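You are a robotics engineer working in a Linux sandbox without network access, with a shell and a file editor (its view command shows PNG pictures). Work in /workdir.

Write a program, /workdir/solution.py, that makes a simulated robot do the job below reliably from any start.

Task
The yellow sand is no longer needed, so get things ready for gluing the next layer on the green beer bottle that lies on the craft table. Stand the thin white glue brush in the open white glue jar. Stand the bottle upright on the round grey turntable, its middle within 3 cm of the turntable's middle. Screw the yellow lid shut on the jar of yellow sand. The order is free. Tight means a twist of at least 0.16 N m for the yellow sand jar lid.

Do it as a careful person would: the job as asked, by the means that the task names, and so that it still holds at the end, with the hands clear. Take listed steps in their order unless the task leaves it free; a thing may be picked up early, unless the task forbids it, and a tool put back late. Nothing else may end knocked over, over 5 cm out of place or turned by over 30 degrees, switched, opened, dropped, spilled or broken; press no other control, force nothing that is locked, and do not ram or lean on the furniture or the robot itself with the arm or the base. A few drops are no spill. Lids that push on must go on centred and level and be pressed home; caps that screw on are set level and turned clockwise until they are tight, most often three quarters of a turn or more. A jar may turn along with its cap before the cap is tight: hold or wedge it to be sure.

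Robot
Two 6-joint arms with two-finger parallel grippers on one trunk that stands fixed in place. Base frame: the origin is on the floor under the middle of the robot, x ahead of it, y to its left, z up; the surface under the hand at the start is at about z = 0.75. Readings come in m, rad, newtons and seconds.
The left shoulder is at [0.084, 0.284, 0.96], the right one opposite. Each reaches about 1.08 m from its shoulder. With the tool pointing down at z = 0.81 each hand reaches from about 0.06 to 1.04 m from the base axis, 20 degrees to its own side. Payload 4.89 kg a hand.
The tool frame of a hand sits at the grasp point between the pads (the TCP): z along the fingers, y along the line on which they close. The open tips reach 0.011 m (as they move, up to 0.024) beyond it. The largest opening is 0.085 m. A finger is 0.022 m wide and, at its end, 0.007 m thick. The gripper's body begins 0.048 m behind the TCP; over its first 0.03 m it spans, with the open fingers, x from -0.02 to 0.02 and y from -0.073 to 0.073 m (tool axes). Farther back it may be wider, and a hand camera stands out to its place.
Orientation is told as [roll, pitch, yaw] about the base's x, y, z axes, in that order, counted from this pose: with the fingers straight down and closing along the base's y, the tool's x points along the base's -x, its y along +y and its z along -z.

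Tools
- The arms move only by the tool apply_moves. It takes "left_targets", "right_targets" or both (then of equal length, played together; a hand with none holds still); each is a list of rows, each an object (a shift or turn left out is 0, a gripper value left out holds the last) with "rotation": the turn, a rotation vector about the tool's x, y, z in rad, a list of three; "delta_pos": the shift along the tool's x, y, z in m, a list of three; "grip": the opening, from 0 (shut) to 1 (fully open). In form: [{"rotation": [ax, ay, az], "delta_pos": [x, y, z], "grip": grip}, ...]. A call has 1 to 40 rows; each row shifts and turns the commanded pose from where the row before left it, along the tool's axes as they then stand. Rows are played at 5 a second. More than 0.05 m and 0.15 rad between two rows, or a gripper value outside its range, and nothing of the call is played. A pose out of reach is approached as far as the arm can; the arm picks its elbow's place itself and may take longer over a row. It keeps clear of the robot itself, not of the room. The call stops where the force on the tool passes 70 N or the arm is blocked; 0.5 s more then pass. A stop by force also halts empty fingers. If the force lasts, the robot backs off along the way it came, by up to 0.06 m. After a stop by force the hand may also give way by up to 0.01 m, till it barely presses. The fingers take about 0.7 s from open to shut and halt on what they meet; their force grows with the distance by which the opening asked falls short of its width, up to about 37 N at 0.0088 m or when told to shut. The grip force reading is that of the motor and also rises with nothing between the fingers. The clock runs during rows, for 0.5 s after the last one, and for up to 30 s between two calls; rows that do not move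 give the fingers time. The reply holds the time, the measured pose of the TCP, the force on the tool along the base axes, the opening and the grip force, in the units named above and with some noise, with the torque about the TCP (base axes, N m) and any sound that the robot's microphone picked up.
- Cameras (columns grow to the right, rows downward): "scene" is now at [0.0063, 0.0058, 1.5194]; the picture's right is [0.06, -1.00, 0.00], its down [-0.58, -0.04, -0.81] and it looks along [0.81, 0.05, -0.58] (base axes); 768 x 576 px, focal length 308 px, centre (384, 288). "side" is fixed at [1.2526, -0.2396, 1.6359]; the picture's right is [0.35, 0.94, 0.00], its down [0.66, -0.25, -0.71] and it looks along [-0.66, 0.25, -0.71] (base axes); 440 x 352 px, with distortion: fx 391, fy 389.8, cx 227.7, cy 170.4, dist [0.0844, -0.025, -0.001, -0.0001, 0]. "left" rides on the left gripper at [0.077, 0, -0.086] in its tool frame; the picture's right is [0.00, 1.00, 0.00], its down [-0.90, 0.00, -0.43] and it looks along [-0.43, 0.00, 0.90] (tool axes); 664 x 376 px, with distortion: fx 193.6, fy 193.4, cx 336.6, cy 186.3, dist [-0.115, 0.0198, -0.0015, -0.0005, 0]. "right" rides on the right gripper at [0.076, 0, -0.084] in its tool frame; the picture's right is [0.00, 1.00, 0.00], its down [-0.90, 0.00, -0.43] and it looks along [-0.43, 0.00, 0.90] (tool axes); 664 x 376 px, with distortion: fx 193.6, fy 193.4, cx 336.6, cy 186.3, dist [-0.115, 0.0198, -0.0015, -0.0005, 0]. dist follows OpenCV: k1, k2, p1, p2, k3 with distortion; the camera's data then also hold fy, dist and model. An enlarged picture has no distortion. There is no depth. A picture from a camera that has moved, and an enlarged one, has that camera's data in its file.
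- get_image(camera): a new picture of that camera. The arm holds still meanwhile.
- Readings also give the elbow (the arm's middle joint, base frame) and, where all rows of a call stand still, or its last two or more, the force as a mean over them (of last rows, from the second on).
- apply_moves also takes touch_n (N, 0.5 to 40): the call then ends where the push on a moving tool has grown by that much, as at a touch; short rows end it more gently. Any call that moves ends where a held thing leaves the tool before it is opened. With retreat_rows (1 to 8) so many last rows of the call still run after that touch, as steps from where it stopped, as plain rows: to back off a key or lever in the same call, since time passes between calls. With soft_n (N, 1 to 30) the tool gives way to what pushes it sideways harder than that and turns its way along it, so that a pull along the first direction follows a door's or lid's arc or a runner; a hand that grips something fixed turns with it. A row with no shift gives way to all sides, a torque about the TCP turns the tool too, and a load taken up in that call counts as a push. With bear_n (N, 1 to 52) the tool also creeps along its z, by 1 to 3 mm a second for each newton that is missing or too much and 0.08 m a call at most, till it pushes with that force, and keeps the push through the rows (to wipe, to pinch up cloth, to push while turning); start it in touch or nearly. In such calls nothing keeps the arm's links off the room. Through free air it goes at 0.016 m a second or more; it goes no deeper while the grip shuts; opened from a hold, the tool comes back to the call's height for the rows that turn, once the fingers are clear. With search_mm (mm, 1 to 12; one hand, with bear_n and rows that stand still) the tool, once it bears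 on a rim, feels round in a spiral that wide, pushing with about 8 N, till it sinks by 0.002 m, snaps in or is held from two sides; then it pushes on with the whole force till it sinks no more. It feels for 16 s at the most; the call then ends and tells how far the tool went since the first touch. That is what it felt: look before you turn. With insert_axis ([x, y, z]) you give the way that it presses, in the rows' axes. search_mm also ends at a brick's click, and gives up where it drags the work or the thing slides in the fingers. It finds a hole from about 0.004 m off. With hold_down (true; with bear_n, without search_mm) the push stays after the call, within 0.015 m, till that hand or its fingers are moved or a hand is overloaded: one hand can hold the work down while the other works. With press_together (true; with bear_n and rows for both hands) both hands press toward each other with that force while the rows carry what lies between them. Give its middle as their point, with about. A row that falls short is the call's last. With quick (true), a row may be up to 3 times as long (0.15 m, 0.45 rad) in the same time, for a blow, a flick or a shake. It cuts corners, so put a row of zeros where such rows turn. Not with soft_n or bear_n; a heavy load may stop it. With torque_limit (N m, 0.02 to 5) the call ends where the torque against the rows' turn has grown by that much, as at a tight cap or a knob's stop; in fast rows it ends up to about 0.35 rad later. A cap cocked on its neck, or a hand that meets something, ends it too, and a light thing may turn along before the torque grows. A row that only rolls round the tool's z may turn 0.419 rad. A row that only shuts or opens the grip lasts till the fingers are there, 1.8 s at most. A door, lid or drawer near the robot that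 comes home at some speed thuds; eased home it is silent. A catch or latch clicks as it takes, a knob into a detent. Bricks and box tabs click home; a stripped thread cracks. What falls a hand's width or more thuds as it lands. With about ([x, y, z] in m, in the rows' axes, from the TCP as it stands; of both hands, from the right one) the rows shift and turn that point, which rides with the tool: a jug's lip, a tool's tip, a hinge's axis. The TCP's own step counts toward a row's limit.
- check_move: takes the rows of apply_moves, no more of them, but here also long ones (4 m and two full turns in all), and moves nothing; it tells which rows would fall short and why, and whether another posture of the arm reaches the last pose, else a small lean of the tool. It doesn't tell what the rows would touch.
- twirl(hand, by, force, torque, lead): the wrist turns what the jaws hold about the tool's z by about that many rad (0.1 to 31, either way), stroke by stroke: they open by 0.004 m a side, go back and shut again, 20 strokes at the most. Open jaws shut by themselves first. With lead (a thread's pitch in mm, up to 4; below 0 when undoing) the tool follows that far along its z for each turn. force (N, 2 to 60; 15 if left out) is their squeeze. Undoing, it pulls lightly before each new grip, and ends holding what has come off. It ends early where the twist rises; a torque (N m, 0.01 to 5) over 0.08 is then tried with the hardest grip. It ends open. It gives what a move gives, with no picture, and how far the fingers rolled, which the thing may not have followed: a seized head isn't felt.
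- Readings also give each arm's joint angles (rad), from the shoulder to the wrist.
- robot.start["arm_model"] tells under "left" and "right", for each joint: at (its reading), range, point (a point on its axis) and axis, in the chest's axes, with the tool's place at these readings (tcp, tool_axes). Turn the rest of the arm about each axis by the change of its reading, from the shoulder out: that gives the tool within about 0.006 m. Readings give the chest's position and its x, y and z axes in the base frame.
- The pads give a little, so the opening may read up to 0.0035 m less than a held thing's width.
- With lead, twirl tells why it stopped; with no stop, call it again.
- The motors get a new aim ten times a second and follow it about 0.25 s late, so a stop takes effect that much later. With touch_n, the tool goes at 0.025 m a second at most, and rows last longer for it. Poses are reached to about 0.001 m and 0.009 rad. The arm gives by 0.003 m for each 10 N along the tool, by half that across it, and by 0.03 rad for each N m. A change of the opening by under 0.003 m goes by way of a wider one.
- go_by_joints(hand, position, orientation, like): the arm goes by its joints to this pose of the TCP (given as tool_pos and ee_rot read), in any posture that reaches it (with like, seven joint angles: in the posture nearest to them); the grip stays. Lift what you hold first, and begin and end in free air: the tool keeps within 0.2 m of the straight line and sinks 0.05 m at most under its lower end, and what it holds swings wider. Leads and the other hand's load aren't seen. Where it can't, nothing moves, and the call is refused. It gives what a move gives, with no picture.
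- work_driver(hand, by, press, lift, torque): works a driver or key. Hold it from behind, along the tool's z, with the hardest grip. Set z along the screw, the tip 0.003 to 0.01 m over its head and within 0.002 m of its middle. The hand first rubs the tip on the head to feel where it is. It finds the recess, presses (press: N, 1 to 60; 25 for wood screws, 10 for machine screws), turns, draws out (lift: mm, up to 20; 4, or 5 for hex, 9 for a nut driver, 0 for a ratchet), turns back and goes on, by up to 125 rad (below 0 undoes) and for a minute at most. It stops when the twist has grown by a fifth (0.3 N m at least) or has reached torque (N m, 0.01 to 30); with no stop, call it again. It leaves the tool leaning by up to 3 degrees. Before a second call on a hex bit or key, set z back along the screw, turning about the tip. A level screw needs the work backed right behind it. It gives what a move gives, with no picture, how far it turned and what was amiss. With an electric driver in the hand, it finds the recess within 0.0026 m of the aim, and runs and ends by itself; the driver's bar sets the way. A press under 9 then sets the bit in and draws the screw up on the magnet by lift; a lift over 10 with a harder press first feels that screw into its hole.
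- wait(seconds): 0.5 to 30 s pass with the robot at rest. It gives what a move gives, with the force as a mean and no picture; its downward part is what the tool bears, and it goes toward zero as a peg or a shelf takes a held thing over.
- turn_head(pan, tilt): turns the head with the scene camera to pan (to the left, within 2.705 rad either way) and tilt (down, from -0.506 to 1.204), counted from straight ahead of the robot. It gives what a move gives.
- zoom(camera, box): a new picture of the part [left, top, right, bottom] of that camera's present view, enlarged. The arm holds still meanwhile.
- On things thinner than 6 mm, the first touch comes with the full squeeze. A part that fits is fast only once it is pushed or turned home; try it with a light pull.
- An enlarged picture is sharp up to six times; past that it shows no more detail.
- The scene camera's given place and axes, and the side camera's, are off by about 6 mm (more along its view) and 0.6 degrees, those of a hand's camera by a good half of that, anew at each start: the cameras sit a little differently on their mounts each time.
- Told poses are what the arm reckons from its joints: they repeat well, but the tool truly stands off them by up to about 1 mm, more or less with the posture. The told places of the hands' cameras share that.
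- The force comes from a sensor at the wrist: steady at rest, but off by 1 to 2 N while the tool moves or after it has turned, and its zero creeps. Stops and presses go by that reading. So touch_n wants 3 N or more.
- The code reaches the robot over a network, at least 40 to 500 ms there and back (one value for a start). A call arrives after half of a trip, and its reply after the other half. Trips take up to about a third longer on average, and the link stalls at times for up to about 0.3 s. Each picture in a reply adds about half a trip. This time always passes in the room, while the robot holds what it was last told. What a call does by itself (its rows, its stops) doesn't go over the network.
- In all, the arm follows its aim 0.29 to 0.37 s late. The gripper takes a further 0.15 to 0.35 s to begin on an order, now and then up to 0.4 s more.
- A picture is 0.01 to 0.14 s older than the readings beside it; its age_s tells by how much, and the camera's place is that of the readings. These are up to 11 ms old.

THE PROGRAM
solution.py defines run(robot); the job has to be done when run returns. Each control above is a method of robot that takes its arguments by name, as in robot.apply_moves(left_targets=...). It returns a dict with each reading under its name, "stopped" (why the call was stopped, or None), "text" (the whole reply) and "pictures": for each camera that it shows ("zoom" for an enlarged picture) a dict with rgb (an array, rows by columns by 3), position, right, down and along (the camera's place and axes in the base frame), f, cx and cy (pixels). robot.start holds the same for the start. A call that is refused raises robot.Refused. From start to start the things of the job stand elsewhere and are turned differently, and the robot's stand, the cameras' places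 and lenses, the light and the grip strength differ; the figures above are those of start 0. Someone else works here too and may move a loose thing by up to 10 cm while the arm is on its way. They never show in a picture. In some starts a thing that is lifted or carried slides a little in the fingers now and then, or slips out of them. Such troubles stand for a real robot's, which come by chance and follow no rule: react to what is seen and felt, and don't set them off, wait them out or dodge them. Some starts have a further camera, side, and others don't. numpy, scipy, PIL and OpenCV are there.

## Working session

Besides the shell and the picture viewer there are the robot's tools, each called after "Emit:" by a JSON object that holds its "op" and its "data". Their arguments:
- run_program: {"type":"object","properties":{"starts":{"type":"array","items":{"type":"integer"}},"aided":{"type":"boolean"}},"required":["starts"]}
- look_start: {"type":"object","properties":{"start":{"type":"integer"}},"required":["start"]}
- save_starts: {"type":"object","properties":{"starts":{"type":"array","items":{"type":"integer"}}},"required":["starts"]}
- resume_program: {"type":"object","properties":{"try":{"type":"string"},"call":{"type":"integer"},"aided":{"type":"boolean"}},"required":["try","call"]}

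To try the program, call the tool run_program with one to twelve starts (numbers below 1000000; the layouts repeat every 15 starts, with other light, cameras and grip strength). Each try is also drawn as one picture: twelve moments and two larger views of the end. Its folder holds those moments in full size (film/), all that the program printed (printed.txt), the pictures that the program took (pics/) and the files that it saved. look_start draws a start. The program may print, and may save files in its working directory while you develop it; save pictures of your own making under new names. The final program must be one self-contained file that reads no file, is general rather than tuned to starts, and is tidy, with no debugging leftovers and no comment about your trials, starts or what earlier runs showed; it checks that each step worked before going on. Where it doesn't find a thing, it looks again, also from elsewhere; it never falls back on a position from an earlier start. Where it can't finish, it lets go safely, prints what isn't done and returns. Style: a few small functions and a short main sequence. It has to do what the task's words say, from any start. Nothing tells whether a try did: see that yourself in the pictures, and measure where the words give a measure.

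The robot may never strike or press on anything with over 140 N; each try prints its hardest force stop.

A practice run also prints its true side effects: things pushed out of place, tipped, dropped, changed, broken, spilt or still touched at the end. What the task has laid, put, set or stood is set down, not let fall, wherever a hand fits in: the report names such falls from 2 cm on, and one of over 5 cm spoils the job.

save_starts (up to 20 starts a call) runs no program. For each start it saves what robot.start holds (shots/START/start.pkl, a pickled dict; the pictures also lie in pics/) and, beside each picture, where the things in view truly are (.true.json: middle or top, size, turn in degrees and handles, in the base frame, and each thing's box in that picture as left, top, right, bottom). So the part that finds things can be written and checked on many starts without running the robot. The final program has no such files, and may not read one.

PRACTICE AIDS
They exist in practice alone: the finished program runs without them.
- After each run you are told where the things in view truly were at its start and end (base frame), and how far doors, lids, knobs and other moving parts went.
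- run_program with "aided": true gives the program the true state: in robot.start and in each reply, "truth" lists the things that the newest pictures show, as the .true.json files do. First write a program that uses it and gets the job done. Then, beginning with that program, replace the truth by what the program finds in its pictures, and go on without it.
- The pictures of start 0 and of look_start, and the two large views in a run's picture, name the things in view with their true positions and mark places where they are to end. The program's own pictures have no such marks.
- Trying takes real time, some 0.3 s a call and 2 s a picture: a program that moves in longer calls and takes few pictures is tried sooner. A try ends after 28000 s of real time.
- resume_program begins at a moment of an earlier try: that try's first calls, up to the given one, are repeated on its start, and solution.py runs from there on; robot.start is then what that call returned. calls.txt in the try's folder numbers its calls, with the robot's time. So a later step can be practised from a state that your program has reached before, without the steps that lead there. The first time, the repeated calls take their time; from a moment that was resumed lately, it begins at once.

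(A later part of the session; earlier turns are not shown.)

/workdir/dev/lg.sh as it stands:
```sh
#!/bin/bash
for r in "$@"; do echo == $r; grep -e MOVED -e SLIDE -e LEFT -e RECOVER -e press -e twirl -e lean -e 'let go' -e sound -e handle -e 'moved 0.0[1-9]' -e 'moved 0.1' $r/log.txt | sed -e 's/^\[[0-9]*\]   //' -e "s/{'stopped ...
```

Emit:
{"op": "run_program", "data": {"starts": [70,71,74,13,72,69], "aided": true}}

```text
start 70: the program ran to its end; ended at 506 s after 299 calls; force stops 0; side effects: none; picture: runs/027_start70/film.png
truly, at the start (base frame, m): glue brush middle [0.643, 0.381, 0.754], turned -110.0 degrees; glue jar middle [0.528, 0.353, 0.797], turned 90.0 degrees; beer bottle middle [0.564, 0.19, 0.787], turned -148.0 degrees; banding wheel top [0.585, -0.355, 0.812], turned 90.0 degrees; yellow sand jar middle [0.815, 0.1, 0.789], turned -138.0 degrees; small spray bottle trigger middle [0.54, -0.23, 0.93], turned to -0.0 degrees (shut 0.0, open 20.0); pink paint tube cap middle [0.515, 0.422, 0.845], turned 37.0 degrees; white paint tube cap middle [0.525, 0.458, 0.846], turned 108.0 degrees; red sand jar lid middle [0.508, -0.14, 0.826], turned 87.0 degrees; paint bottle cap middle [0.5, 0.437, 0.85], turned 60.0 degrees; paint bottle cap middle [0.489, 0.456, 0.862], turned 110.0 degrees; small spray bottle middle [0.51, -0.235, 0.862], turned -170.0 degrees; blue sand jar lid middle [0.5, -0.045, 0.826], turned 78.0 degrees; purple paint tube cap middle [0.465, 0.436, 0.845], turned -67.0 degrees; pink paint tube middle [0.512, 0.426, 0.8], turned 37.0 degrees; white paint tube middle [0.52, 0.457, 0.801], turned 108.0 degrees
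truly, at the end (base frame, m): glue brush middle [0.526, 0.357, 0.845], turned -164.0 degrees; glue jar middle [0.528, 0.353, 0.797], turned 90.0 degrees; beer bottle middle [0.586, -0.352, 0.951], turned 148.0 degrees; banding wheel top [0.585, -0.355, 0.812], turned 90.0 degrees; yellow sand jar middle [0.814, 0.096, 0.789], turned -143.0 degrees; tubes drawer middle [0.541, -0.681, 0.867], slid to 0.0 (shut 0.0, open 0.095); spares drawer middle [0.541, -0.579, 0.867], slid to 0.0 (shut 0.0, open 0.095); mini drawer chest middle [0.535, -0.63, 0.835], turned 90.0 degrees; paint bottle cap middle [0.489, 0.456, 0.862], turned 110.0 degrees; white paint tube cap middle [0.525, 0.458, 0.846], turned 108.0 degrees; paint bottle cap middle [0.5, 0.437, 0.85], turned 60.0 degrees; corks drawer middle [0.541, -0.681, 0.785], slid to 0.0 (shut 0.0, open 0.095); purple paint tube cap middle [0.465, 0.436, 0.845], turned -67.0 degrees; sticks drawer middle [0.541, -0.579, 0.785], slid to 0.0 (shut 0.0, open 0.095); pink paint tube cap middle [0.515, 0.422, 0.845], turned 37.0 degrees; glue stick middle [0.495, -0.485, 0.798], turned 90.0 degrees
truly, parts that move: small spray bottle trigger turns from 0 (shut) to 20 (open) degrees: -0 at the start, -0 to -0 on the way, -0 at the end; tubes drawer slides from 0 (shut) to 95 (open) mm: 0 at the start, 0 to 0 on the way, 0 at the end; spares drawer slides from 0 (shut) to 95 (open) mm: 0 at the start, 0 to 0 on the way, 0 at the end; corks drawer slides from 0 (shut) to 95 (open) mm: 0 at the start, 0 to 0 on the way, 0 at the end; sticks drawer slides from 0 (shut) to 95 (open) mm: 0 at the start, 0 to 0 on the way, 0 at the end; dial turns from 0 (shut) to 355 (open) degrees: 0 at the start, 0 to 0 on the way, 0 at the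 end; banding wheel plate turns from 0 (shut) to 360 (open) degrees: -0 at the start, -0 to 0.3 on the way, 0.3 at the end
The job is done.

start 71: the program ran to its end; ended at 940 s after 560 calls; force stops 0; side effects: none; picture: runs/027_start71/film.png
truly, at the start (base frame, m): glue brush middle [0.743, 0.381, 0.754], turned -110.0 degrees; glue jar middle [0.628, 0.353, 0.797], turned 90.0 degrees; beer bottle middle [0.664, 0.19, 0.787], turned -148.0 degrees; banding wheel top [0.685, -0.355, 0.812], turned 90.0 degrees; yellow sand jar middle [0.878, 0.088, 0.789], turned 167.0 degrees; small spray bottle trigger middle [0.64, -0.23, 0.93], turned to -0.0 degrees (shut 0.0, open 20.0); red sand jar lid middle [0.608, -0.14, 0.826], turned 87.0 degrees; small spray bottle middle [0.61, -0.235, 0.862], turned -170.0 degrees; blue sand jar lid middle [0.6, -0.045, 0.826], turned 78.0 degrees; red sand jar middle [0.608, -0.14, 0.789], turned 87.0 degrees; blue sand jar middle [0.6, -0.045, 0.789], turned 78.0 degrees; funnel middle [0.727, -0.126, 0.791], turned -70.0 degrees; banding wheel plate middle [0.685, -0.355, 0.805], turned to -0.0 degrees (shut 0.0, open 360.0); purple paint tube cap middle [0.565, 0.436, 0.845], turned -67.0 degrees; paint bottle cap middle [0.589, 0.456, 0.862], turned 110.0 degrees; paint bottle cap middle [0.6, 0.437, 0.85], turned 60.0 degrees
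truly, at the end (base frame, m): glue brush middle [0.629, 0.353, 0.846], turned -110.0 degrees; glue jar middle [0.628, 0.353, 0.797], turned 90.0 degrees; beer bottle middle [0.681, -0.359, 0.951], turned 142.0 degrees; banding wheel top [0.685, -0.355, 0.812], turned 90.0 degrees; yellow sand jar middle [0.879, 0.09, 0.789], turned 167.0 degrees; tubes drawer middle [0.641, -0.681, 0.867], slid to 0.0 (shut 0.0, open 0.095); spares drawer middle [0.641, -0.579, 0.867], slid to 0.0 (shut 0.0, open 0.095); mini drawer chest middle [0.635, -0.63, 0.835], turned 90.0 degrees; paint bottle cap middle [0.589, 0.456, 0.862], turned 110.0 degrees; white paint tube cap middle [0.625, 0.458, 0.846], turned 108.0 degrees; paint bottle cap middle [0.6, 0.437, 0.85], turned 60.0 degrees; purple paint tube cap middle [0.565, 0.436, 0.845], turned -67.0 degrees; pink paint tube cap middle [0.615, 0.422, 0.845], turned 37.0 degrees; glue stick middle [0.595, -0.485, 0.798], turned 90.0 degrees
truly, parts that move: small spray bottle trigger turns from 0 (shut) to 20 (open) degrees: -0 at the start, -0 to -0 on the way, -0 at the end; banding wheel plate turns from 0 (shut) to 360 (open) degrees: -0 at the start, -0 to -0 on the way, 0 at the end; tubes drawer slides from 0 (shut) to 95 (open) mm: 0 at the start, 0 to 0 on the way, 0 at the end; spares drawer slides from 0 (shut) to 95 (open) mm: 0 at the start, 0 to 0 on the way, 0 at the end; sticks drawer slides from 0 (shut) to 95 (open) mm: 0 at the start, 0 to 0 on the way, 0 at the end; corks drawer slides from 0 (shut) to 95 (open) mm: 0 at the start, 0 to 0 on the way, 0 at the end; dial turns from 0 (shut) to 355 (open) degrees: 0 at the start, 0 to 0 on the way, 0 at the end
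Trouble: the lid does not go onto the jar
Trouble: the brush is not to be seen
The job is done.

start 74: the program ran to its end; ended at 529 s after 300 calls; force stops 0; side effects: none; picture: runs/027_start74/film.png
truly, at the start (base frame, m): glue brush middle [0.693, 0.432, 0.754], turned -110.0 degrees; glue jar middle [0.578, 0.404, 0.797], turned 90.0 degrees; beer bottle middle [0.614, 0.24, 0.787], turned -148.0 degrees; banding wheel top [0.635, -0.305, 0.812], turned 90.0 degrees; yellow sand jar middle [0.864, 0.075, 0.789], turned 145.0 degrees; small spray bottle trigger middle [0.59, -0.179, 0.93], turned to -0.0 degrees (shut 0.0, open 20.0); small spray bottle middle [0.56, -0.185, 0.862], turned -170.0 degrees; red sand jar lid middle [0.558, -0.09, 0.826], turned 87.0 degrees; blue sand jar lid middle [0.55, 0.005, 0.826], turned 78.0 degrees; red sand jar middle [0.558, -0.09, 0.789], turned 87.0 degrees; blue sand jar middle [0.55, 0.005, 0.789], turned 78.0 degrees; banding wheel plate middle [0.635, -0.305, 0.805], turned to -0.0 degrees (shut 0.0, open 360.0); funnel middle [0.677, -0.076, 0.791], turned -70.0 degrees; paint bottle cap middle [0.55, 0.487, 0.85], turned 60.0 degrees; purple paint tube cap middle [0.515, 0.486, 0.845], turned -67.0 degrees; pink paint tube cap middle [0.565, 0.473, 0.845], turned 37.0 degrees
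truly, at the end (base frame, m): glue brush middle [0.579, 0.402, 0.846], turned -110.0 degrees; glue jar middle [0.578, 0.404, 0.797], turned 90.0 degrees; beer bottle middle [0.638, -0.305, 0.951], turned 142.0 degrees; banding wheel top [0.635, -0.305, 0.812], turned 90.0 degrees; yellow sand jar middle [0.865, 0.077, 0.789], turned 140.0 degrees; paint bottle cap middle [0.539, 0.507, 0.862], turned 110.0 degrees; mini drawer chest middle [0.585, -0.58, 0.835], turned 90.0 degrees; white paint tube cap middle [0.575, 0.509, 0.846], turned 108.0 degrees; paint bottle cap middle [0.55, 0.487, 0.85], turned 60.0 degrees; purple paint tube cap middle [0.515, 0.486, 0.845], turned -67.0 degrees; pink paint tube cap middle [0.565, 0.473, 0.845], turned 37.0 degrees; white paint tube middle [0.57, 0.507, 0.801], turned 108.0 degrees; paint bottle middle [0.539, 0.507, 0.81], turned 110.0 degrees; purple paint tube middle [0.521, 0.489, 0.801], turned -67.0 degrees; pink paint tube middle [0.562, 0.476, 0.8], turned 37.0 degrees; paint bottle middle [0.55, 0.487, 0.804], turned 60.0 degrees
truly, parts that move: small spray bottle trigger turns from 0 (shut) to 20 (open) degrees: -0 at the start, -0 to -0 on the way, -0 at the end; banding wheel plate turns from 0 (shut) to 360 (open) degrees: -0 at the start, -0 to 0.3 on the way, 0.3 at the end; spares drawer slides from 0 (shut) to 95 (open) mm: 0 at the start, 0 to 0 on the way, 0 at the end; sticks drawer slides from 0 (shut) to 95 (open) mm: 0 at the start, 0 to 0 on the way, 0 at the end; tubes drawer slides from 0 (shut) to 95 (open) mm: 0 at the start, 0 to 0 on the way, 0 at the end; corks drawer slides from 0 (shut) to 95 (open) mm: 0 at the start, 0 to 0 on the way, 0 at the end; dial turns from 0 (shut) to 355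 (open) degrees: 0 at the start, 0 to 0 on the way, 0 at the end
The job is done.

start 13: the program ran to its end; ended at 580 s after 310 calls; force stops 0; side effects: none; picture: runs/027_start13/film.png
truly, at the start (base frame, m): glue brush middle [0.693, 0.381, 0.754], turned -110.0 degrees; glue jar middle [0.578, 0.353, 0.797], turned 90.0 degrees; beer bottle middle [0.614, 0.19, 0.787], turned -148.0 degrees; banding wheel top [0.635, -0.355, 0.812], turned 90.0 degrees; yellow sand jar middle [0.855, 0.026, 0.789], turned 146.0 degrees; small spray bottle trigger middle [0.59, -0.23, 0.93], turned to -0.0 degrees (shut 0.0, open 20.0); paint bottle cap middle [0.539, 0.456, 0.862], turned 110.0 degrees; paint bottle cap middle [0.55, 0.437, 0.85], turned 60.0 degrees; pink paint tube cap middle [0.565, 0.422, 0.845], turned 37.0 degrees; white paint tube cap middle [0.575, 0.458, 0.846], turned 108.0 degrees; purple paint tube cap middle [0.515, 0.436, 0.845], turned -67.0 degrees; pink paint tube middle [0.562, 0.426, 0.8], turned 37.0 degrees; white paint tube middle [0.57, 0.457, 0.801], turned 108.0 degrees; purple paint tube middle [0.521, 0.439, 0.801], turned -67.0 degrees; paint bottle middle [0.539, 0.456, 0.81], turned 110.0 degrees; paint bottle middle [0.55, 0.437, 0.804], turned 60.0 degrees
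truly, at the end (base frame, m): glue brush middle [0.577, 0.35, 0.846], turned -78.0 degrees; glue jar middle [0.578, 0.353, 0.797], turned 90.0 degrees; beer bottle middle [0.638, -0.356, 0.951], turned 142.0 degrees; banding wheel top [0.635, -0.355, 0.812], turned 90.0 degrees; yellow sand jar middle [0.856, 0.023, 0.789], turned 130.0 degrees; spares drawer middle [0.591, -0.579, 0.867], slid to 0.0 (shut 0.0, open 0.095); mini drawer chest middle [0.585, -0.63, 0.835], turned 90.0 degrees; paint bottle cap middle [0.539, 0.456, 0.862], turned 110.0 degrees; white paint tube cap middle [0.575, 0.458, 0.846], turned 108.0 degrees; paint bottle cap middle [0.55, 0.437, 0.85], turned 60.0 degrees; purple paint tube cap middle [0.515, 0.436, 0.845], turned -67.0 degrees; sticks drawer middle [0.591, -0.579, 0.785], slid to 0.0 (shut 0.0, open 0.095); pink paint tube cap middle [0.565, 0.422, 0.845], turned 37.0 degrees; glue stick middle [0.545, -0.485, 0.798], turned 90.0 degrees; paint bottle middle [0.539, 0.456, 0.81], turned 110.0 degrees; white paint tube middle [0.57, 0.457, 0.801], turned 108.0 degrees
truly, parts that move: small spray bottle trigger turns from 0 (shut) to 20 (open) degrees: -0 at the start, -0 to -0 on the way, -0 at the end; spares drawer slides from 0 (shut) to 95 (open) mm: 0 at the start, 0 to 0 on the way, 0 at the end; sticks drawer slides from 0 (shut) to 95 (open) mm: 0 at the start, 0 to 0 on the way, 0 at the end; tubes drawer slides from 0 (shut) to 95 (open) mm: 0 at the start, 0 to 0 on the way, 0 at the end; corks drawer slides from 0 (shut) to 95 (open) mm: 0 at the start, 0 to 0 on the way, 0 at the end; dial turns from 0 (shut) to 355 (open) degrees: 0 at the start, 0 to 0 on the way, 0 at the end; banding wheel plate turns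 from 0 (shut) to 360 (open) degrees: -0 at the start, -0.2 to -0 on the way, -0.2 at the end
The job is done.

start 72: the program ran to its end; ended at 557 s after 304 calls; force stops 0; side effects: none; picture: runs/027_start72/film.png
truly, at the start (base frame, m): glue brush middle [0.674, 0.378, 0.754], turned 180.0 degrees; glue jar middle [0.528, 0.303, 0.797], turned 90.0 degrees; beer bottle middle [0.564, 0.14, 0.787], turned -148.0 degrees; banding wheel top [0.585, -0.405, 0.812], turned 90.0 degrees; yellow sand jar middle [0.735, -0.018, 0.789], turned 70.0 degrees; small spray bottle trigger middle [0.54, -0.28, 0.93], turned to -0.0 degrees (shut 0.0, open 20.0); red sand jar lid middle [0.508, -0.19, 0.826], turned 87.0 degrees; small spray bottle middle [0.51, -0.285, 0.862], turned -170.0 degrees; blue sand jar lid middle [0.5, -0.095, 0.826], turned 78.0 degrees; red sand jar middle [0.508, -0.19, 0.789], turned 87.0 degrees; pink paint tube cap middle [0.515, 0.372, 0.845], turned 37.0 degrees; blue sand jar middle [0.5, -0.095, 0.789], turned 78.0 degrees; paint bottle cap middle [0.5, 0.387, 0.85], turned 60.0 degrees; paint bottle cap middle [0.489, 0.406, 0.862], turned 110.0 degrees; funnel middle [0.627, -0.176, 0.791], turned -70.0 degrees; purple paint tube cap middle [0.465, 0.386, 0.845], turned -67.0 degrees
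truly, at the end (base frame, m): glue brush middle [0.522, 0.316, 0.837], turned -81.0 degrees; glue jar middle [0.528, 0.303, 0.797], turned 90.0 degrees; beer bottle middle [0.587, -0.404, 0.951], turned 118.0 degrees; banding wheel top [0.585, -0.405, 0.812], turned 90.0 degrees; yellow sand jar middle [0.737, -0.02, 0.789], turned 50.0 degrees; spares drawer middle [0.541, -0.629, 0.867], slid to 0.0 (shut 0.0, open 0.095); tubes drawer middle [0.541, -0.731, 0.867], slid to 0.0 (shut 0.0, open 0.095); mini drawer chest middle [0.535, -0.68, 0.835], turned 90.0 degrees; sticks drawer middle [0.541, -0.629, 0.785], slid to 0.0 (shut 0.0, open 0.095); glue stick middle [0.495, -0.535, 0.798], turned 90.0 degrees; paint bottle cap middle [0.489, 0.406, 0.862], turned 110.0 degrees; white paint tube cap middle [0.525, 0.408, 0.846], turned 108.0 degrees; paint bottle cap middle [0.5, 0.387, 0.85], turned 60.0 degrees
truly, parts that move: small spray bottle trigger turns from 0 (shut) to 20 (open) degrees: -0 at the start, -0 to -0 on the way, -0 at the end; spares drawer slides from 0 (shut) to 95 (open) mm: 0 at the start, 0 to 0 on the way, 0 at the end; tubes drawer slides from 0 (shut) to 95 (open) mm: 0 at the start, 0 to 0 on the way, 0 at the end; sticks drawer slides from 0 (shut) to 95 (open) mm: 0 at the start, 0 to 0 on the way, 0 at the end; corks drawer slides from 0 (shut) to 95 (open) mm: 0 at the start, 0 to 0 on the way, 0 at the end; dial turns from 0 (shut) to 355 (open) degrees: 0 at the start, 0 to 0 on the way, 0 at the end; banding wheel plate turns from 0 (shut) to 360 (open) degrees: -0 at the start, -0 to 0.1 on the way, 0 at the end; kitchen scale tare button slides from 0 (shut) to 2 (open) mm: -0 at the start, -0 to -0 on the way, -0 at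 the end
The job is done.

start 69: the program ran to its end; ended at 678 s after 386 calls; force stops 0; side effects: none; picture: runs/027_start69/film.png
truly, at the start (base frame, m): glue brush middle [0.729, 0.412, 0.754], turned 167.0 degrees; glue jar middle [0.578, 0.303, 0.797], turned 90.0 degrees; beer bottle middle [0.614, 0.14, 0.787], turned -148.0 degrees; banding wheel top [0.635, -0.405, 0.812], turned 90.0 degrees; yellow sand jar middle [0.677, -0.06, 0.789], turned -87.0 degrees; small spray bottle trigger middle [0.59, -0.28, 0.93], turned to -0.0 degrees (shut 0.0, open 20.0); red sand jar lid middle [0.558, -0.19, 0.826], turned 87.0 degrees; small spray bottle middle [0.56, -0.285, 0.862], turned -170.0 degrees; blue sand jar lid middle [0.55, -0.095, 0.826], turned 78.0 degrees; red sand jar middle [0.558, -0.19, 0.789], turned 87.0 degrees; blue sand jar middle [0.55, -0.095, 0.789], turned 78.0 degrees; funnel middle [0.677, -0.176, 0.791], turned -70.0 degrees; paint bottle cap middle [0.539, 0.406, 0.862], turned 110.0 degrees; paint bottle cap middle [0.55, 0.387, 0.85], turned 60.0 degrees; pink paint tube cap middle [0.565, 0.372, 0.845], turned 37.0 degrees; purple paint tube cap middle [0.515, 0.386, 0.845], turned -67.0 degrees
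truly, at the end (base frame, m): glue brush middle [0.578, 0.302, 0.845], turned 158.0 degrees; glue jar middle [0.578, 0.303, 0.797], turned 90.0 degrees; beer bottle middle [0.644, -0.4, 0.951], turned 143.0 degrees; banding wheel top [0.635, -0.405, 0.812], turned 90.0 degrees; yellow sand jar middle [0.676, -0.058, 0.789], turned -105.0 degrees; spares drawer middle [0.591, -0.629, 0.867], slid to 0.0 (shut 0.0, open 0.095); tubes drawer middle [0.591, -0.731, 0.867], slid to 0.0 (shut 0.0, open 0.095); mini drawer chest middle [0.585, -0.68, 0.835], turned 90.0 degrees; paint bottle cap middle [0.539, 0.406, 0.862], turned 110.0 degrees; glue stick middle [0.545, -0.535, 0.798], turned 90.0 degrees; sticks drawer middle [0.591, -0.629, 0.785], slid to 0.0 (shut 0.0, open 0.095); corks drawer middle [0.591, -0.731, 0.785], slid to 0.0 (shut 0.0, open 0.095); white paint tube cap middle [0.575, 0.408, 0.846], turned 108.0 degrees; paint bottle cap middle [0.55, 0.387, 0.85], turned 60.0 degrees; purple paint tube cap middle [0.515, 0.386, 0.845], turned -67.0 degrees
truly, parts that move: small spray bottle trigger turns from 0 (shut) to 20 (open) degrees: -0 at the start, -0 to -0 on the way, -0 at the end; spares drawer slides from 0 (shut) to 95 (open) mm: 0 at the start, 0 to 0 on the way, 0 at the end; tubes drawer slides from 0 (shut) to 95 (open) mm: 0 at the start, 0 to 0 on the way, 0 at the end; sticks drawer slides from 0 (shut) to 95 (open) mm: 0 at the start, 0 to 0 on the way, 0 at the end; corks drawer slides from 0 (shut) to 95 (open) mm: 0 at the start, 0 to 0 on the way, 0 at the end; banding wheel plate turns from 0 (shut) to 360 (open) degrees: -0 at the start, -0 to 0.1 on the way, 0.1 at the end; dial turns from 0 (shut) to 355 (open) degrees: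 0 at the start, 0 to 0 on the way, 0 at the end
Trouble: the glue jar is no longer where it was
The job is done.
```

```bash
cd /workdir && dev/lg.sh runs/027_start71 runs/027_start69 runs/027_start13 runs/027_start70 runs/027_start72 runs/027_start74
```

```text
== runs/027_start71
[111] press True [4.758 5.654]
[123] press True [4.698 5.548]
[136] press True [4.438 4.678]
[149] press True [5.098 5.061]
[161] press True [5.778 4.731]
[174] press True [4.298 5.142]
[186] press True [5.198 6.111]
[198] press True [5.198 4.056]
[211] press True [4.358 5.208]
[223] press True [4.918 3.894]
[236] press True [4.778 5.674]
[249] press True [4.338 5.233]
[261] press True [5.158 4.02 ]
[274] press True [4.618 4.605]
[275] RECOVER the lid does not go onto the jar ['run', 'shut_jar', 'put_lid_on']
[302] let go lid [ 1.6 -1.2 -0.7]a0.2t0 foot z 0.75
[400] press True [5.218 6.111]
[412] press True [6.978 5.871]
[425] press True [6.638 7.518]
[438] press True [4.718 5.018]
[451] press True [4.698 5.57 ]
[466] press True [-0.182 0.673]
[466] let go lid [1.3 0.1 0.2]a0.2t0 foot z 0.824
[551] SLIDE yellow sand jar lid by [ 3.2 -0.2 1. ] at [0.621 0.101 1.136] tilt 1
[551] twirl rose to the torque asked for', 't': 550.9, 'fingers rolled': 4.468, 'strokes': 3}
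[598] let go sand jar [ 0. 1.1 -0.2]a0.2t1 foot z 0.75
[707] lean -2.756 0.262 true 1
[712] lean 0.0 0.256 true 2
[722] let go bottle [-1.8 -1. 1.1]a0.2t2 foot z 0.814
[723] LEFT HAND beer bottle [ 0.686 -0.355 0.952] -> [ 0.681 -0.359 0.951] yaw 142.0 tilt 0 tools [[0.52, 0.66, 1.2], [0.68, -0.36, 0.94]]
[778] RECOVER the brush is not to be seen ['run', 'stand_brush', 'take', 'approach', 'pose']
[890] let go brush [ 0.6 -0.3 -2.5]a0.3t89 foot z 0.752
[940] handle True 0.435
== runs/027_start69
[98] press True [6.789 7.674]
[111] press True [5.469 6.356]
[126] press True [0.929 0.922]
[126] let go lid [-0.1 -1.3 0.4]a0.1t0 foot z 0.824
[210] SLIDE yellow sand jar by [ 1.4 -0.3 -2.1] at [0.618 0.099 1.098] tilt 1
[210] SLIDE yellow sand jar lid by [ 3.3 -0.3 -1.8] at [0.618 0.099 1.135] tilt 1
[210] twirl rose to the torque asked for', 't': 210.5, 'fingers rolled': 4.538, 'strokes': 3}
[257] let go sand jar [ 1.2 -1.9 0.5]a0.0t1 foot z 0.751
[338] inspect bottle moved 0.01 ['31', 's56', 's56'] [-2.2 2.7 1. ]a0.4t90
[378] lean 2.653 0.282 true 0
[384] lean 0.0 0.279 true 3
[392] let go bottle [1.4 0.2 3.6]a0.3t3 foot z 0.817
[393] LEFT HAND beer bottle [ 0.633 -0.404 0.952] -> [ 0.644 -0.4 0.951] yaw 143.0 tilt 0 tools [[0.52, 0.66, 1.2], [0.63, -0.4, 0.94]]
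[490] RECOVER the glue jar is no longer where it was ['run', 'stand_brush', 'sight_goal', 'inspect', 'find_near']
[509] let go brush [ 1. -0. 0.1]a0.5t1 foot z 0.754
[623] let go brush [ 0. 0.7 -0.5]a0.4t89 foot z 0.753
[678] handle True 0.454
== runs/027_start13
[120] press True [0.277 1.597]
[120] let go lid [1.6 2.1 1.1]a0.0t0 foot z 0.825
[212] SLIDE yellow sand jar lid by [ 2.9 0.7 -0.8] at [ 0.622 -0.101 1.135] tilt 1
[212] twirl rose to the torque asked for', 't': 212.2, 'fingers rolled': 4.468, 'strokes': 3}
[263] let go sand jar [-1.3 -1. 1.6]a0.1t0 foot z 0.752
[380] SLIDE beer bottle by [-1. 0.7 3.3] at [ 0.537 -0.201 1.186] tilt 27
[384] SLIDE beer bottle by [ 7.1 -0.2 2.1] at [ 0.641 -0.354 0.992] tilt 5
[386] lean -8.942 0.233 true 5
[392] lean 2.578 0.27 true 4
[398] lean 0.0 0.266 true 1
[407] let go bottle [-4.7 -1.3 8.8]a0.3t1 foot z 0.822
[408] LEFT HAND beer bottle [ 0.642 -0.353 0.952] -> [ 0.638 -0.356 0.951] yaw 142.0 tilt 0 tools [[0.52, 0.66, 1.2], [0.64, -0.35, 0.94]]
[521] let go brush [ 0. 0.4 -0.4]a0.4t89 foot z 0.754
[580] handle True 0.465
== runs/027_start70
[102] press True [-1.522 0.356]
[102] let go lid [-0.8 2.2 -0.1]a0.1t0 foot z 0.823
[169] SLIDE yellow sand jar lid by [ 3.1 -0.8 -0.7] at [0.619 0.099 1.136] tilt 2
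[169] twirl rose to the torque asked for', 't': 169.1, 'fingers rolled': 4.451, 'strokes': 3}
[171] SLIDE yellow sand jar by [ 1.2 0.4 -1.8] at [0.618 0.099 1.099] tilt 2
[205] let go sand jar [ 0.1 2.7 -1. ]a0.2t2 foot z 0.75
[314] SLIDE beer bottle by [ 0.2 -0.8 2.5] at [ 0.584 -0.25 1.186] tilt 21
[319] lean -5.524 0.294 true 3
[325] lean 1.234 0.316 true 3
[334] let go bottle [-3.9 -1. 4.1]a0.3t1 foot z 0.817
[437] SLIDE glue brush by [1. 1.1 2.2] at [0.549 0.316 0.96 ] tilt 57
[451] let go brush [-0. -1.9 2.2]a0.3t90 foot z 0.756
[506] handle True 0.461
== runs/027_start72
[108] press True [-0.042 0.634]
[108] let go lid [ 0. -0.4 0.1]a0.2t0 foot z 0.824
[196] SLIDE yellow sand jar by [ 1.3 -0.3 -2.1] at [0.62 0.1 1.098] tilt 1
[196] SLIDE yellow sand jar lid by [ 4.1 -0.6 -0.8] at [0.621 0.1 1.134] tilt 1
[196] twirl rose to the torque asked for', 't': 195.6, 'fingers rolled': 4.451, 'strokes': 3}
[234] let go sand jar [ 0.2 -0.3 1. ]a0.0t1 foot z 0.751
[353] lean -4.012 0.248 true 1
[358] lean 2.143 0.244 true 3
[367] let go bottle [-0.7 0.1 3.7]a0.5t1 foot z 0.816
[481] inspect glue jar moved 0.012 20 [-5.1 -5.5 -0.5]a0.0t0
[496] let go brush [-0.5 0.4 -2.1]a0.5t89 foot z 0.752
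[498] LEFT HAND glue brush [0.524 0.296 0.846] -> [0.515 0.304 0.845] yaw -45.0 tilt 83 tools [[0.52, 0.27, 0.88], [0.52, -0.66, 1.2]]
[500] MOVED glue brush [0.515 0.304 0.845] -> [0.522 0.316 0.837] yaw -81.0 tilt 69 tools [[0.52, 0.23, 0.91], [0.52, -0.66, 1.2]]
[557] handle True 0.467
== runs/027_start74
[109] SLIDE yellow sand jar lid by [ 2. 2.4 -0.1] at [0.828 0.026 0.949] tilt 0
[120] press True [1.637 2.76 ]
[120] let go lid [1.2 0.1 2.3]a0.2t0 foot z 0.826
[150] SLIDE yellow sand jar by [-2.3 -0.3 -1. ] at [0.622 0.1 1.099] tilt 0
[150] SLIDE yellow sand jar lid by [-2.5 -0.3 0. ] at [0.622 0.1 1.138] tilt 0
[192] SLIDE yellow sand jar lid by [ 3.5 0.2 -0.4] at [0.621 0.101 1.135] tilt 1
[192] twirl rose to the torque asked for', 't': 192.2, 'fingers rolled': 4.468, 'strokes': 3}
[232] SLIDE yellow sand jar by [2.4 0.4 0.9] at [0.865 0.077 0.789] tilt 1
[232] let go sand jar [-1.4 -2. 1.8]a0.2t1 foot z 0.752
[344] lean 0.0 0.298 true 0
[352] let go bottle [-1.1 -0.8 3. ]a0.1t0 foot z 0.815
[470] SLIDE glue brush by [ 1.5 -1.5 1.7] at [0.578 0.404 0.86 ] tilt 89
[472] let go brush [-0.6 -0.5 -0.8]a0.2t89 foot z 0.753
[529] handle True 0.412
```

```bash
cd /workdir && cut -c1-200 runs/027_start71/log.txt | sed -e 's/  */ /g' | head -120
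```

```text
[51] fits turntable=56 glue jar=27 open jar=16 capped jar=6 lid=40 lying bottle=47 standing bottle=6 lying brush=14
[51] SURVEY open jar [-3.5 0.5 0. ]a0.0t0 | glue jar [ 4.5 0.5 -0.5]a0.0t0 | lid ? | lying bottle [ 0.7 -3.3 1. ]a0.5t90 | turntable [ 0.5 -1. 0. ]a0.0tNone
[51] plan lid left [3] 0.02 0.03
[74] inspect lid moved 0.006 87 [ 1.6 -0.2 0.5]a0.0t0
[103] inspect sand jar moved 0.004 39 [0.1 0.9 0. ]a0.0t0
[103] measure lid s79 shift [ 0.874 0.619 -1.205] [ 2.5 0.5 -0.5]a0.3t0
[111] measure lid s79 shift [-0.103 0.32 0.88 ] [1.7 0.4 1.2]a0.1t0
[111] press True [4.758 5.654]
[116] inspect sand jar moved 0.0 34 [-0.3 0.9 0. ]a0.0t0
[116] measure lid s77 shift [-0.158 -0.041 -1.04 ] [ 1.6 0.8 -0.1]a0.1t0
[123] measure lid s78 shift [ 0.242 -0.321 0.879] [1.9 0.6 0. ]a0.2t0
[123] press True [4.698 5.548]
[128] inspect sand jar moved 0.0 35 [-0.3 0.9 0. ]a0.0t0
[128] measure lid s75 shift [-0.275 -0.12 -1.041] [ 2.4 0.8 -0.4]a0.2t0
[136] measure lid s81 shift [-0.002 0.38 0.2 ] [1.4 0.9 0.2]a0.3t0
[136] press True [4.438 4.678]
[141] inspect sand jar moved 0.0 35 [0.1 0.9 0. ]a0.0t0
[141] measure lid s79 shift [0.202 0.08 0.359] [ 1.8 0.8 -0.3]a0.3t0
[149] measure lid s82 shift [-0.079 -0.5 0. ] [ 2.3 0.6 -0.4]a0.3t0
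[149] press True [5.098 5.061]
[154] inspect sand jar moved 0.0 34 [0.1 0.9 0. ]a0.0t0
[154] measure lid s73 shift [0.197 0.339 0.881] [2.1 1.2 1. ]a0.2t0
[161] measure lid s81 shift [-0.155 -0.2 -1.081] [2.3 0.8 0.2]a0.2t0
[161] press True [5.778 4.731]
[166] inspect sand jar moved 0.0 34 [-0.3 0.9 0. ]a0.0t0
[166] measure lid s78 shift [ 0.157 0.221 -0.4 ] [ 2.2 0.8 -0.6]a0.3t1
[174] measure lid s80 shift [-0.415 -0.303 0.882] [ 1.6 0.9 -0.4]a0.3t0
[174] press True [4.298 5.142]
[178] inspect sand jar moved 0.0 32 [0.1 0.9 0. ]a0.0t0
[178] measure lid s79 shift [ 0.383 0.498 -0.078] [ 2.6 1.4 -0.1]a0.3t0
[186] measure lid s77 shift [-0.005 -0.2 0.88 ] [1.8 0.5 1.6]a0.2t0
[186] press True [5.198 6.111]
[190] inspect sand jar moved 0.0 35 [-0.3 0.9 0. ]a0.0t0
[190] measure lid s77 shift [-0.205 -0.199 -1.179] [2.4 0.5 0.3]a0.3t0
[198] measure lid s83 shift [-0.083 -0.34 -1.12 ] [ 2.3 0.8 -1.4]a0.2t0
[198] press True [5.198 4.056]
[203] inspect sand jar moved 0.0 36 [0.1 0.9 0. ]a0.0t0
[203] measure lid s78 shift [0.282 0.582 0.979] [ 2.2 1.1 -0.5]a0.1t0
[211] measure lid s80 shift [-0.036 -0.16 0.88 ] [1.9 0.5 0.7]a0.2t0
[211] press True [4.358 5.208]
[216] inspect sand jar moved 0.0 33 [0.1 0.9 0. ]a0.0t0
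[216] measure lid s79 shift [ 0.002 -0.002 -0.92 ] [2.5 1.2 0. ]a0.2t0
[223] measure lid s75 shift [-0.298 -0.002 -1.041] [ 2. 1.2 -0.6]a0.2t0
[223] press True [4.918 3.894]
[228] inspect sand jar moved 0.0 32 [0.1 1.3 0. ]a0.0t0
[228] measure lid s77 shift [0.198 0.302 1. ] [ 1.9 1.3 -0. ]a0.2t0
[236] measure lid s78 shift [-0.002 0.001 0.88 ] [2.2 1.3 0.2]a0.2t0
[236] press True [4.778 5.674]
[241] inspect sand jar moved 0.0 32 [0.1 1.3 0. ]a0.0t0
[241] measure lid s76 shift [ 0.422 -0.203 -1.119] [ 1.8 0.5 -0.1]a0.2t0
[249] measure lid s80 shift [-0.382 0.202 0.879] [2.4 1.2 0.7]a0.2t0
[249] press True [4.338 5.233]
[254] inspect sand jar moved 0.0 33 [0.1 1.3 0. ]a0.0t0
[254] measure lid s78 shift [ 0.199 -0.199 -0.161] [2.6 0.9 0.2]a0.3t1
[261] measure lid s85 shift [-0.683 -0.175 -1.119] [ 1.8 0.8 -1.5]a0.3t1
[261] press True [5.158 4.02 ]
[266] inspect sand jar moved 0.001 31 [-0.3 0.9 0. ]a0.0t0
[266] measure lid s80 shift [ 0.54 -0.122 0.58 ] [2.2 0.2 0.2]a0.1t0
[274] measure lid s82 shift [0.121 0.38 0.001] [1.8 0.7 0.1]a0.2t0
[274] press True [4.618 4.605]
[275] RECOVER the lid does not go onto the jar ['run', 'shut_jar', 'put_lid_on']
[302] let go lid [ 1.6 -1.2 -0.7]a0.2t0 foot z 0.75
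[354] fits turntable=57 glue jar=28 open jar=16 capped jar=7 lid=40 lying bottle=47 standing bottle=6 lying brush=15
[354] SURVEY open jar [-3.5 0.5 0. ]a0.0t0 | glue jar [ 3. -1. -0.5]a0.0t0 | lid [-4. 1.5 0.5]a0.0t0 | lying bottle [ 0.7 -3.3 1. ]a0.5t90 | turntable [ 0.5 -1. 0. ]a0.0tNone
[354] plan lid left [3] 0.02 0.033
[377] inspect lid moved 0.005 87 [ 1.2 -0.1 0.5]a0.0t0
[391] inspect sand jar moved 0.004 32 [0.5 1.3 0. ]a0.0t0
[391] measure lid s83 shift [0.518 0.879 0.458] [1.8 0.3 0.6]a0.2t0
[400] measure lid s80 shift [-0.183 -0.022 0.88 ] [ 2. -0.2 1.6]a0.2t0
[400] press True [5.218 6.111]
[405] inspect sand jar moved 0.0 29 [0.5 1.3 0. ]a0.0t0
[405] measure lid s75 shift [-0.014 0.285 0.879] [ 1.4 -0.3 2.3]a0.2t0
[412] measure lid s83 shift [ 0.122 -0.167 -1.119] [2.1 0.1 1.4]a0.2t0
[412] press True [6.978 5.871]
[417] inspect sand jar moved 0.001 29 [0.1 1.7 0. ]a0.0t0
[417] measure lid s78 shift [-0.049 -0.061 0.88 ] [ 1.9 -0.3 1.8]a0.3t0
[425] measure lid s74 shift [-0.14 -0.275 0.88 ] [ 1.8 -0.4 3. ]a0.1t0
[425] press True [6.638 7.518]
[430] inspect sand jar moved 0.0 33 [0.1 1.7 0. ]a0.0t0
[430] measure lid s82 shift [ 0.189 0.449 -2.8 ] [ 2. -0.1 0. ]a0.0t0
[438] measure lid s85 shift [-0.044 -0.229 0.3 ] [ 1.4 0.3 -0.5]a0.1t0
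[438] press True [4.718 5.018]
[443] inspect sand jar moved 0.001 32 [0.5 1.3 0. ]a0.0t0
[443] measure lid s84 shift [ 0.169 -0.256 -0.522] [2. 0.2 0.3]a0.5t1
[451] measure lid s86 shift [-0.091 0.346 0.881] [1.4 0.3 1.1]a0.3t0
[451] press True [4.698 5.57 ]
[456] inspect sand jar moved 0.0 32 [0.5 1.3 0. ]a0.0t0
[456] measure lid s84 shift [ 0.14 -0.287 -0.861] [ 1.8 -0.6 -0.2]a0.3t0
[466] measure lid s87 shift [-0.423 0.272 0.882] [1.3 0.1 0.2]a0.2t0
[466] press True [-0.182 0.673]
[466] let go lid [1.3 0.1 0.2]a0.2t0 foot z 0.824
[470] plan sand jar left [0] 0.017 0.015
[474] inspect sand jar moved 0.001 81 [0.5 1.1 0. ]a0.0t0
[529] measure lid s88 shift [1.7 1. 1.2] [1.7 0. 0.7]a0.0t0
[551] [551] SLIDE yellow sand jar lid by [ 3.2 -0.2 1. ] at [0.621 0.101 1.136] tilt 1
[551] twirl {'stopped': 'the twist at the wrist rose to the torque asked for', 't': 550.9, 'fingers rolled': 4.468, 'strokes': 3}
[598] let go sand jar [ 0. 1.1 -0.2]a0.2t1 foot z 0.75
[653] fits turntable=56 glue jar=27 open jar=5 capped jar=29 lid=11 lying bottle=46 standing bottle=6 lying brush=14
[653] SURVEY glue jar [ 3. 0.5 -0.5]a0.0t0 | capped jar [-5.5 -0.5 0. ]a0.0t0 | lying bottle [-0.5 -4. 1. ]a0.5t90 | turntable [-1. -1. 0.]a0.0tNone
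[653] plan bottle right [0] 0.017 0.042
[675] inspect bottle moved 0.004 ['29', 's47', 's47'] [-0.5 -0.5 1. ]a1.0t90
[707] track 0.001 ['18', '25'] [-0.6 -0.2 0. ]a0.0tNone
[707] lean -2.756 0.262 true 1
[712] track 0.0 ['19', '19'] [-0.6 -0.6 0. ]a0.0tNone
[712] lean 0.0 0.256 true 2
[722] let go bottle [-1.8 -1. 1.1]a0.2t2 foot z 0.814
[723] [723] LEFT HAND beer bottle [ 0.686 -0.355 0.952] -> [ 0.681 -0.359 0.951] yaw 142.0 tilt 0 tools [[0.52, 0.66, 1.2], [0.68, -0.36, 0.94]]
[778] fits turntable=47 glue jar=27 open jar=4 capped jar=28 lid=11 lying bottle=11 standing bottle=22 lying brush=14
[778] SURVEY standing bottle [-1. -8.5 0. ]a0.0t0 | glue jar [ 4.5 -1. -0.5]a0.0t0 | capped jar [-4.5 1. 0. ]a0.0t0 | turntable [ 0.5 -1. 0. ]a0.0tNone
[778] RECOVER the brush is not to be seen ['run', 'stand_brush', 'take', 'approach', 'pose']
[835] fits turntable=46 glue jar=27 open jar=5 capped jar=33 lid=12 lying bottle=12 standing bottle=22 lying brush=17
[835] SURVEY lying brush [-1.1 -0. 0. ]a0.0t1 | standing bottle [-2.5 -1. 0. ]a0.0t0 | glue jar [ 3. 0.5 -0.5]a0.0t0 | capped jar [-4.5 1. 0. ]a0.0t0 | turntable [ 0.5 -1. 0. ]a0.0tNone
[835] plan brush left [0] 0.026 0.054
[855] inspect brush moved 0.003 51 [ 0.2 -2.2 0. ]a0.0t1
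[878] inspect glue jar moved 0.003 23 [ 1. -1.1 -0.5]a0.0t0
[890] let go brush [ 0.6 -0.3 -2.5]a0.3t89 foot z 0.752
[940] fits turntable=46 glue jar=25 open jar=5 capped jar=32 lid=12 lying bottle=12 standing bottle=22 lying brush=11
[940] SURVEY standing bottle [-1. -2.5 0. ]a0.0t0 | glue jar [ 3. -1. -0.5]a0.0t0 | capped jar [-4.5 1. 0. ]a0.0t0 | turntable [ 0.5 -1. 0. ]a0.0tNone
[940] handle True 0.435
```

```bash
cd /workdir && grep -e fits -e 'glue jar' runs/027_start69/log.txt runs/027_start7[0124]/log.txt runs/027_start13/log.txt | grep -v SURVEY | cut -c10-220 | sed -e 's/  */ /g'
```

```text
start69/log.txt:[52] fits turntable=53 glue jar=28 open jar=35 capped jar=7 lid=53 lying bottle=50 standing bottle=7 lying brush=24
start69/log.txt:[313] fits turntable=52 glue jar=28 open jar=8 capped jar=41 lid=11 lying bottle=49 standing bottle=7 lying brush=24
start69/log.txt:[450] fits turntable=44 glue jar=28 open jar=7 capped jar=43 lid=11 lying bottle=16 standing bottle=27 lying brush=25
start69/log.txt:[490] RECOVER the glue jar is no longer where it was ['run', 'stand_brush', 'sight_goal', 'inspect', 'find_near']
start69/log.txt:[567] fits turntable=45 glue jar=28 open jar=8 capped jar=43 lid=11 lying bottle=16 standing bottle=27 lying brush=25
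start69/log.txt:[610] inspect glue jar moved 0.008 21 [ 1. 0.3 -0.5]a0.0t0
start69/log.txt:[678] fits turntable=44 glue jar=28 open jar=8 capped jar=42 lid=11 lying bottle=16 standing bottle=27 lying brush=14
start70/log.txt:[55] fits turntable=57 glue jar=33 open jar=20 capped jar=6 lid=51 lying bottle=52 standing bottle=9 lying brush=31
start70/log.txt:[262] fits turntable=56 glue jar=33 open jar=6 capped jar=38 lid=10 lying bottle=52 standing bottle=9 lying brush=29
start70/log.txt:[391] fits turntable=46 glue jar=31 open jar=4 capped jar=39 lid=10 lying bottle=17 standing bottle=23 lying brush=29
start70/log.txt:[438] inspect glue jar moved 0.005 25 [-1.8 1.1 -0.5]a0.0t0
start70/log.txt:[506] fits turntable=47 glue jar=31 open jar=4 capped jar=39 lid=11 lying bottle=16 standing bottle=23 lying brush=17
start71/log.txt:[51] fits turntable=56 glue jar=27 open jar=16 capped jar=6 lid=40 lying bottle=47 standing bottle=6 lying brush=14
start71/log.txt:[354] fits turntable=57 glue jar=28 open jar=16 capped jar=7 lid=40 lying bottle=47 standing bottle=6 lying brush=15
start71/log.txt:[653] fits turntable=56 glue jar=27 open jar=5 capped jar=29 lid=11 lying bottle=46 standing bottle=6 lying brush=14
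start71/log.txt:[778] fits turntable=47 glue jar=27 open jar=4 capped jar=28 lid=11 lying bottle=11 standing bottle=22 lying brush=14
start71/log.txt:[835] fits turntable=46 glue jar=27 open jar=5 capped jar=33 lid=12 lying bottle=12 standing bottle=22 lying brush=17
start71/log.txt:[878] inspect glue jar moved 0.003 23 [ 1. -1.1 -0.5]a0.0t0
start71/log.txt:[940] fits turntable=46 glue jar=25 open jar=5 capped jar=32 lid=12 lying bottle=12 standing bottle=22 lying brush=11
start72/log.txt:[59] fits turntable=50 glue jar=29 open jar=28 capped jar=6 lid=44 lying bottle=49 standing bottle=8 lying brush=33
start72/log.txt:[296] fits turntable=51 glue jar=29 open jar=7 capped jar=29 lid=12 lying bottle=49 standing bottle=8 lying brush=34
start72/log.txt:[432] fits turntable=44 glue jar=28 open jar=4 capped jar=30 lid=13 lying bottle=14 standing bottle=27 lying brush=34
start72/log.txt:[481] inspect glue jar moved 0.012 20 [-5.1 -5.5 -0.5]a0.0t0
start72/log.txt:[483] inspect glue jar moved 0.001 18 [-5.1 -6.7 -0.5]a0.0t0
start72/log.txt:[557] fits turntable=43 glue jar=28 open jar=4 capped jar=29 lid=12 lying bottle=14 standing bottle=26 lying brush=13
start74/log.txt:[59] fits turntable=62 glue jar=32 open jar=28 capped jar=6 lid=51 lying bottle=49 standing bottle=7 lying brush=32
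start74/log.txt:[289] fits turntable=62 glue jar=32 open jar=7 capped jar=51 lid=8 lying bottle=49 standing bottle=7 lying brush=33
start74/log.txt:[418] fits turntable=52 glue jar=32 open jar=4 capped jar=51 lid=8 lying bottle=18 standing bottle=33 lying brush=32
start74/log.txt:[460] inspect glue jar moved 0.002 23 [ 0. -1.8 -0.5]a0.0t0
start74/log.txt:[529] fits turntable=52 glue jar=31 open jar=3 capped jar=50 lid=8 lying bottle=18 standing bottle=32 lying brush=12
start13/log.txt:[58] fits turntable=51 glue jar=31 open jar=21 capped jar=6 lid=41 lying bottle=50 standing bottle=8 lying brush=31
start13/log.txt:[329] fits turntable=51 glue jar=31 open jar=7 capped jar=28 lid=10 lying bottle=50 standing bottle=8 lying brush=32
start13/log.txt:[468] fits turntable=43 glue jar=31 open jar=4 capped jar=30 lid=10 lying bottle=14 standing bottle=21 lying brush=31
start13/log.txt:[509] inspect glue jar moved 0.004 24 [-1. -2.5 -0.5]a0.0t0
start13/log.txt:[580] fits turntable=43 glue jar=30 open jar=4 capped jar=30 lid=10 lying bottle=14 standing bottle=22 lying brush=16
```

```bash
cd /workdir && grep -n "search_mm" dev/*.py | cut -c1-200 | head; cat dev/l9.py | head -40; cat dev/mont.py; ls runs | tr '\n' ' '; df -h /workdir | tail -1; nproc; free -g | head -2
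```

```text
src=open('/workdir/dev/l7.py').read(); exec(src[:src.index("if __name__=='__main__':\n  for")])
d,th=layout(6); w=FWorld(free_for(6,d),th); arm=take(w,'lid'); print(parts('left',arm.aim),arm.aim[:3,2:].T)
e=release_pose(w,w.goal('lid')); print(parts('left',e),e[:3,2:].T)
l=motion(0.04*UP-0.06*unit(e[:3,2]*[1,1,0]))@e; print(parts('left',l))
import pickle,sys,numpy as np,cv2
from PIL import Image
ims=[]
for s in range(15):
    st=pickle.load(open(f'/workdir/shots/{s}/start.pkl','rb'))
    im=st['pictures']['scene']['rgb'][220:480,130:700]
    im=cv2.resize(im,None,fx=1.7,fy=1.7,interpolation=cv2.INTER_CUBIC)
    cv2.putText(im,str(s),(10,30),0,1,(255,255,0),2)
    ims.append(im)
ims.append(ims[0]*0)
for k in range(0,16,4):
    Image.fromarray(np.vstack([np.hstack(ims[k:k+2]),np.hstack(ims[k+2:k+4])])).save(f'/workdir/out/m{k//4}.png')
002_start0 003_start0 004_start3 005_start3 006_start3 007_start3 008_start0 008_start10 008_start11 008_start13 008_start7 008_start9 009_start0 010_start13 010_start7 011_start7 012_start7 013_start7 014_start7 015_start7 016_start16 016_start17 016_start23 016_start24 016_start26 016_start27 016_start28 016_start29 017_start24 018_start30 018_start31 018_start33 018_start34 018_start35 018_start36 018_start40 018_start42 019_start0 020_start35 021_start1 022_start45 022_start49 022_start54 022_start57 023_start13 023_start62 023_start63 023_start66 023_start67 023_start68 024_start63 025_start68 026_start68 027_start13 027_start69 027_start70 027_start71 027_start72 027_start74 /dev/vda        252G  4.4G   77G   6% /
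2
               total        used        free      shared  buff/cache   available
Mem:               3           0           3           0           0           3
```

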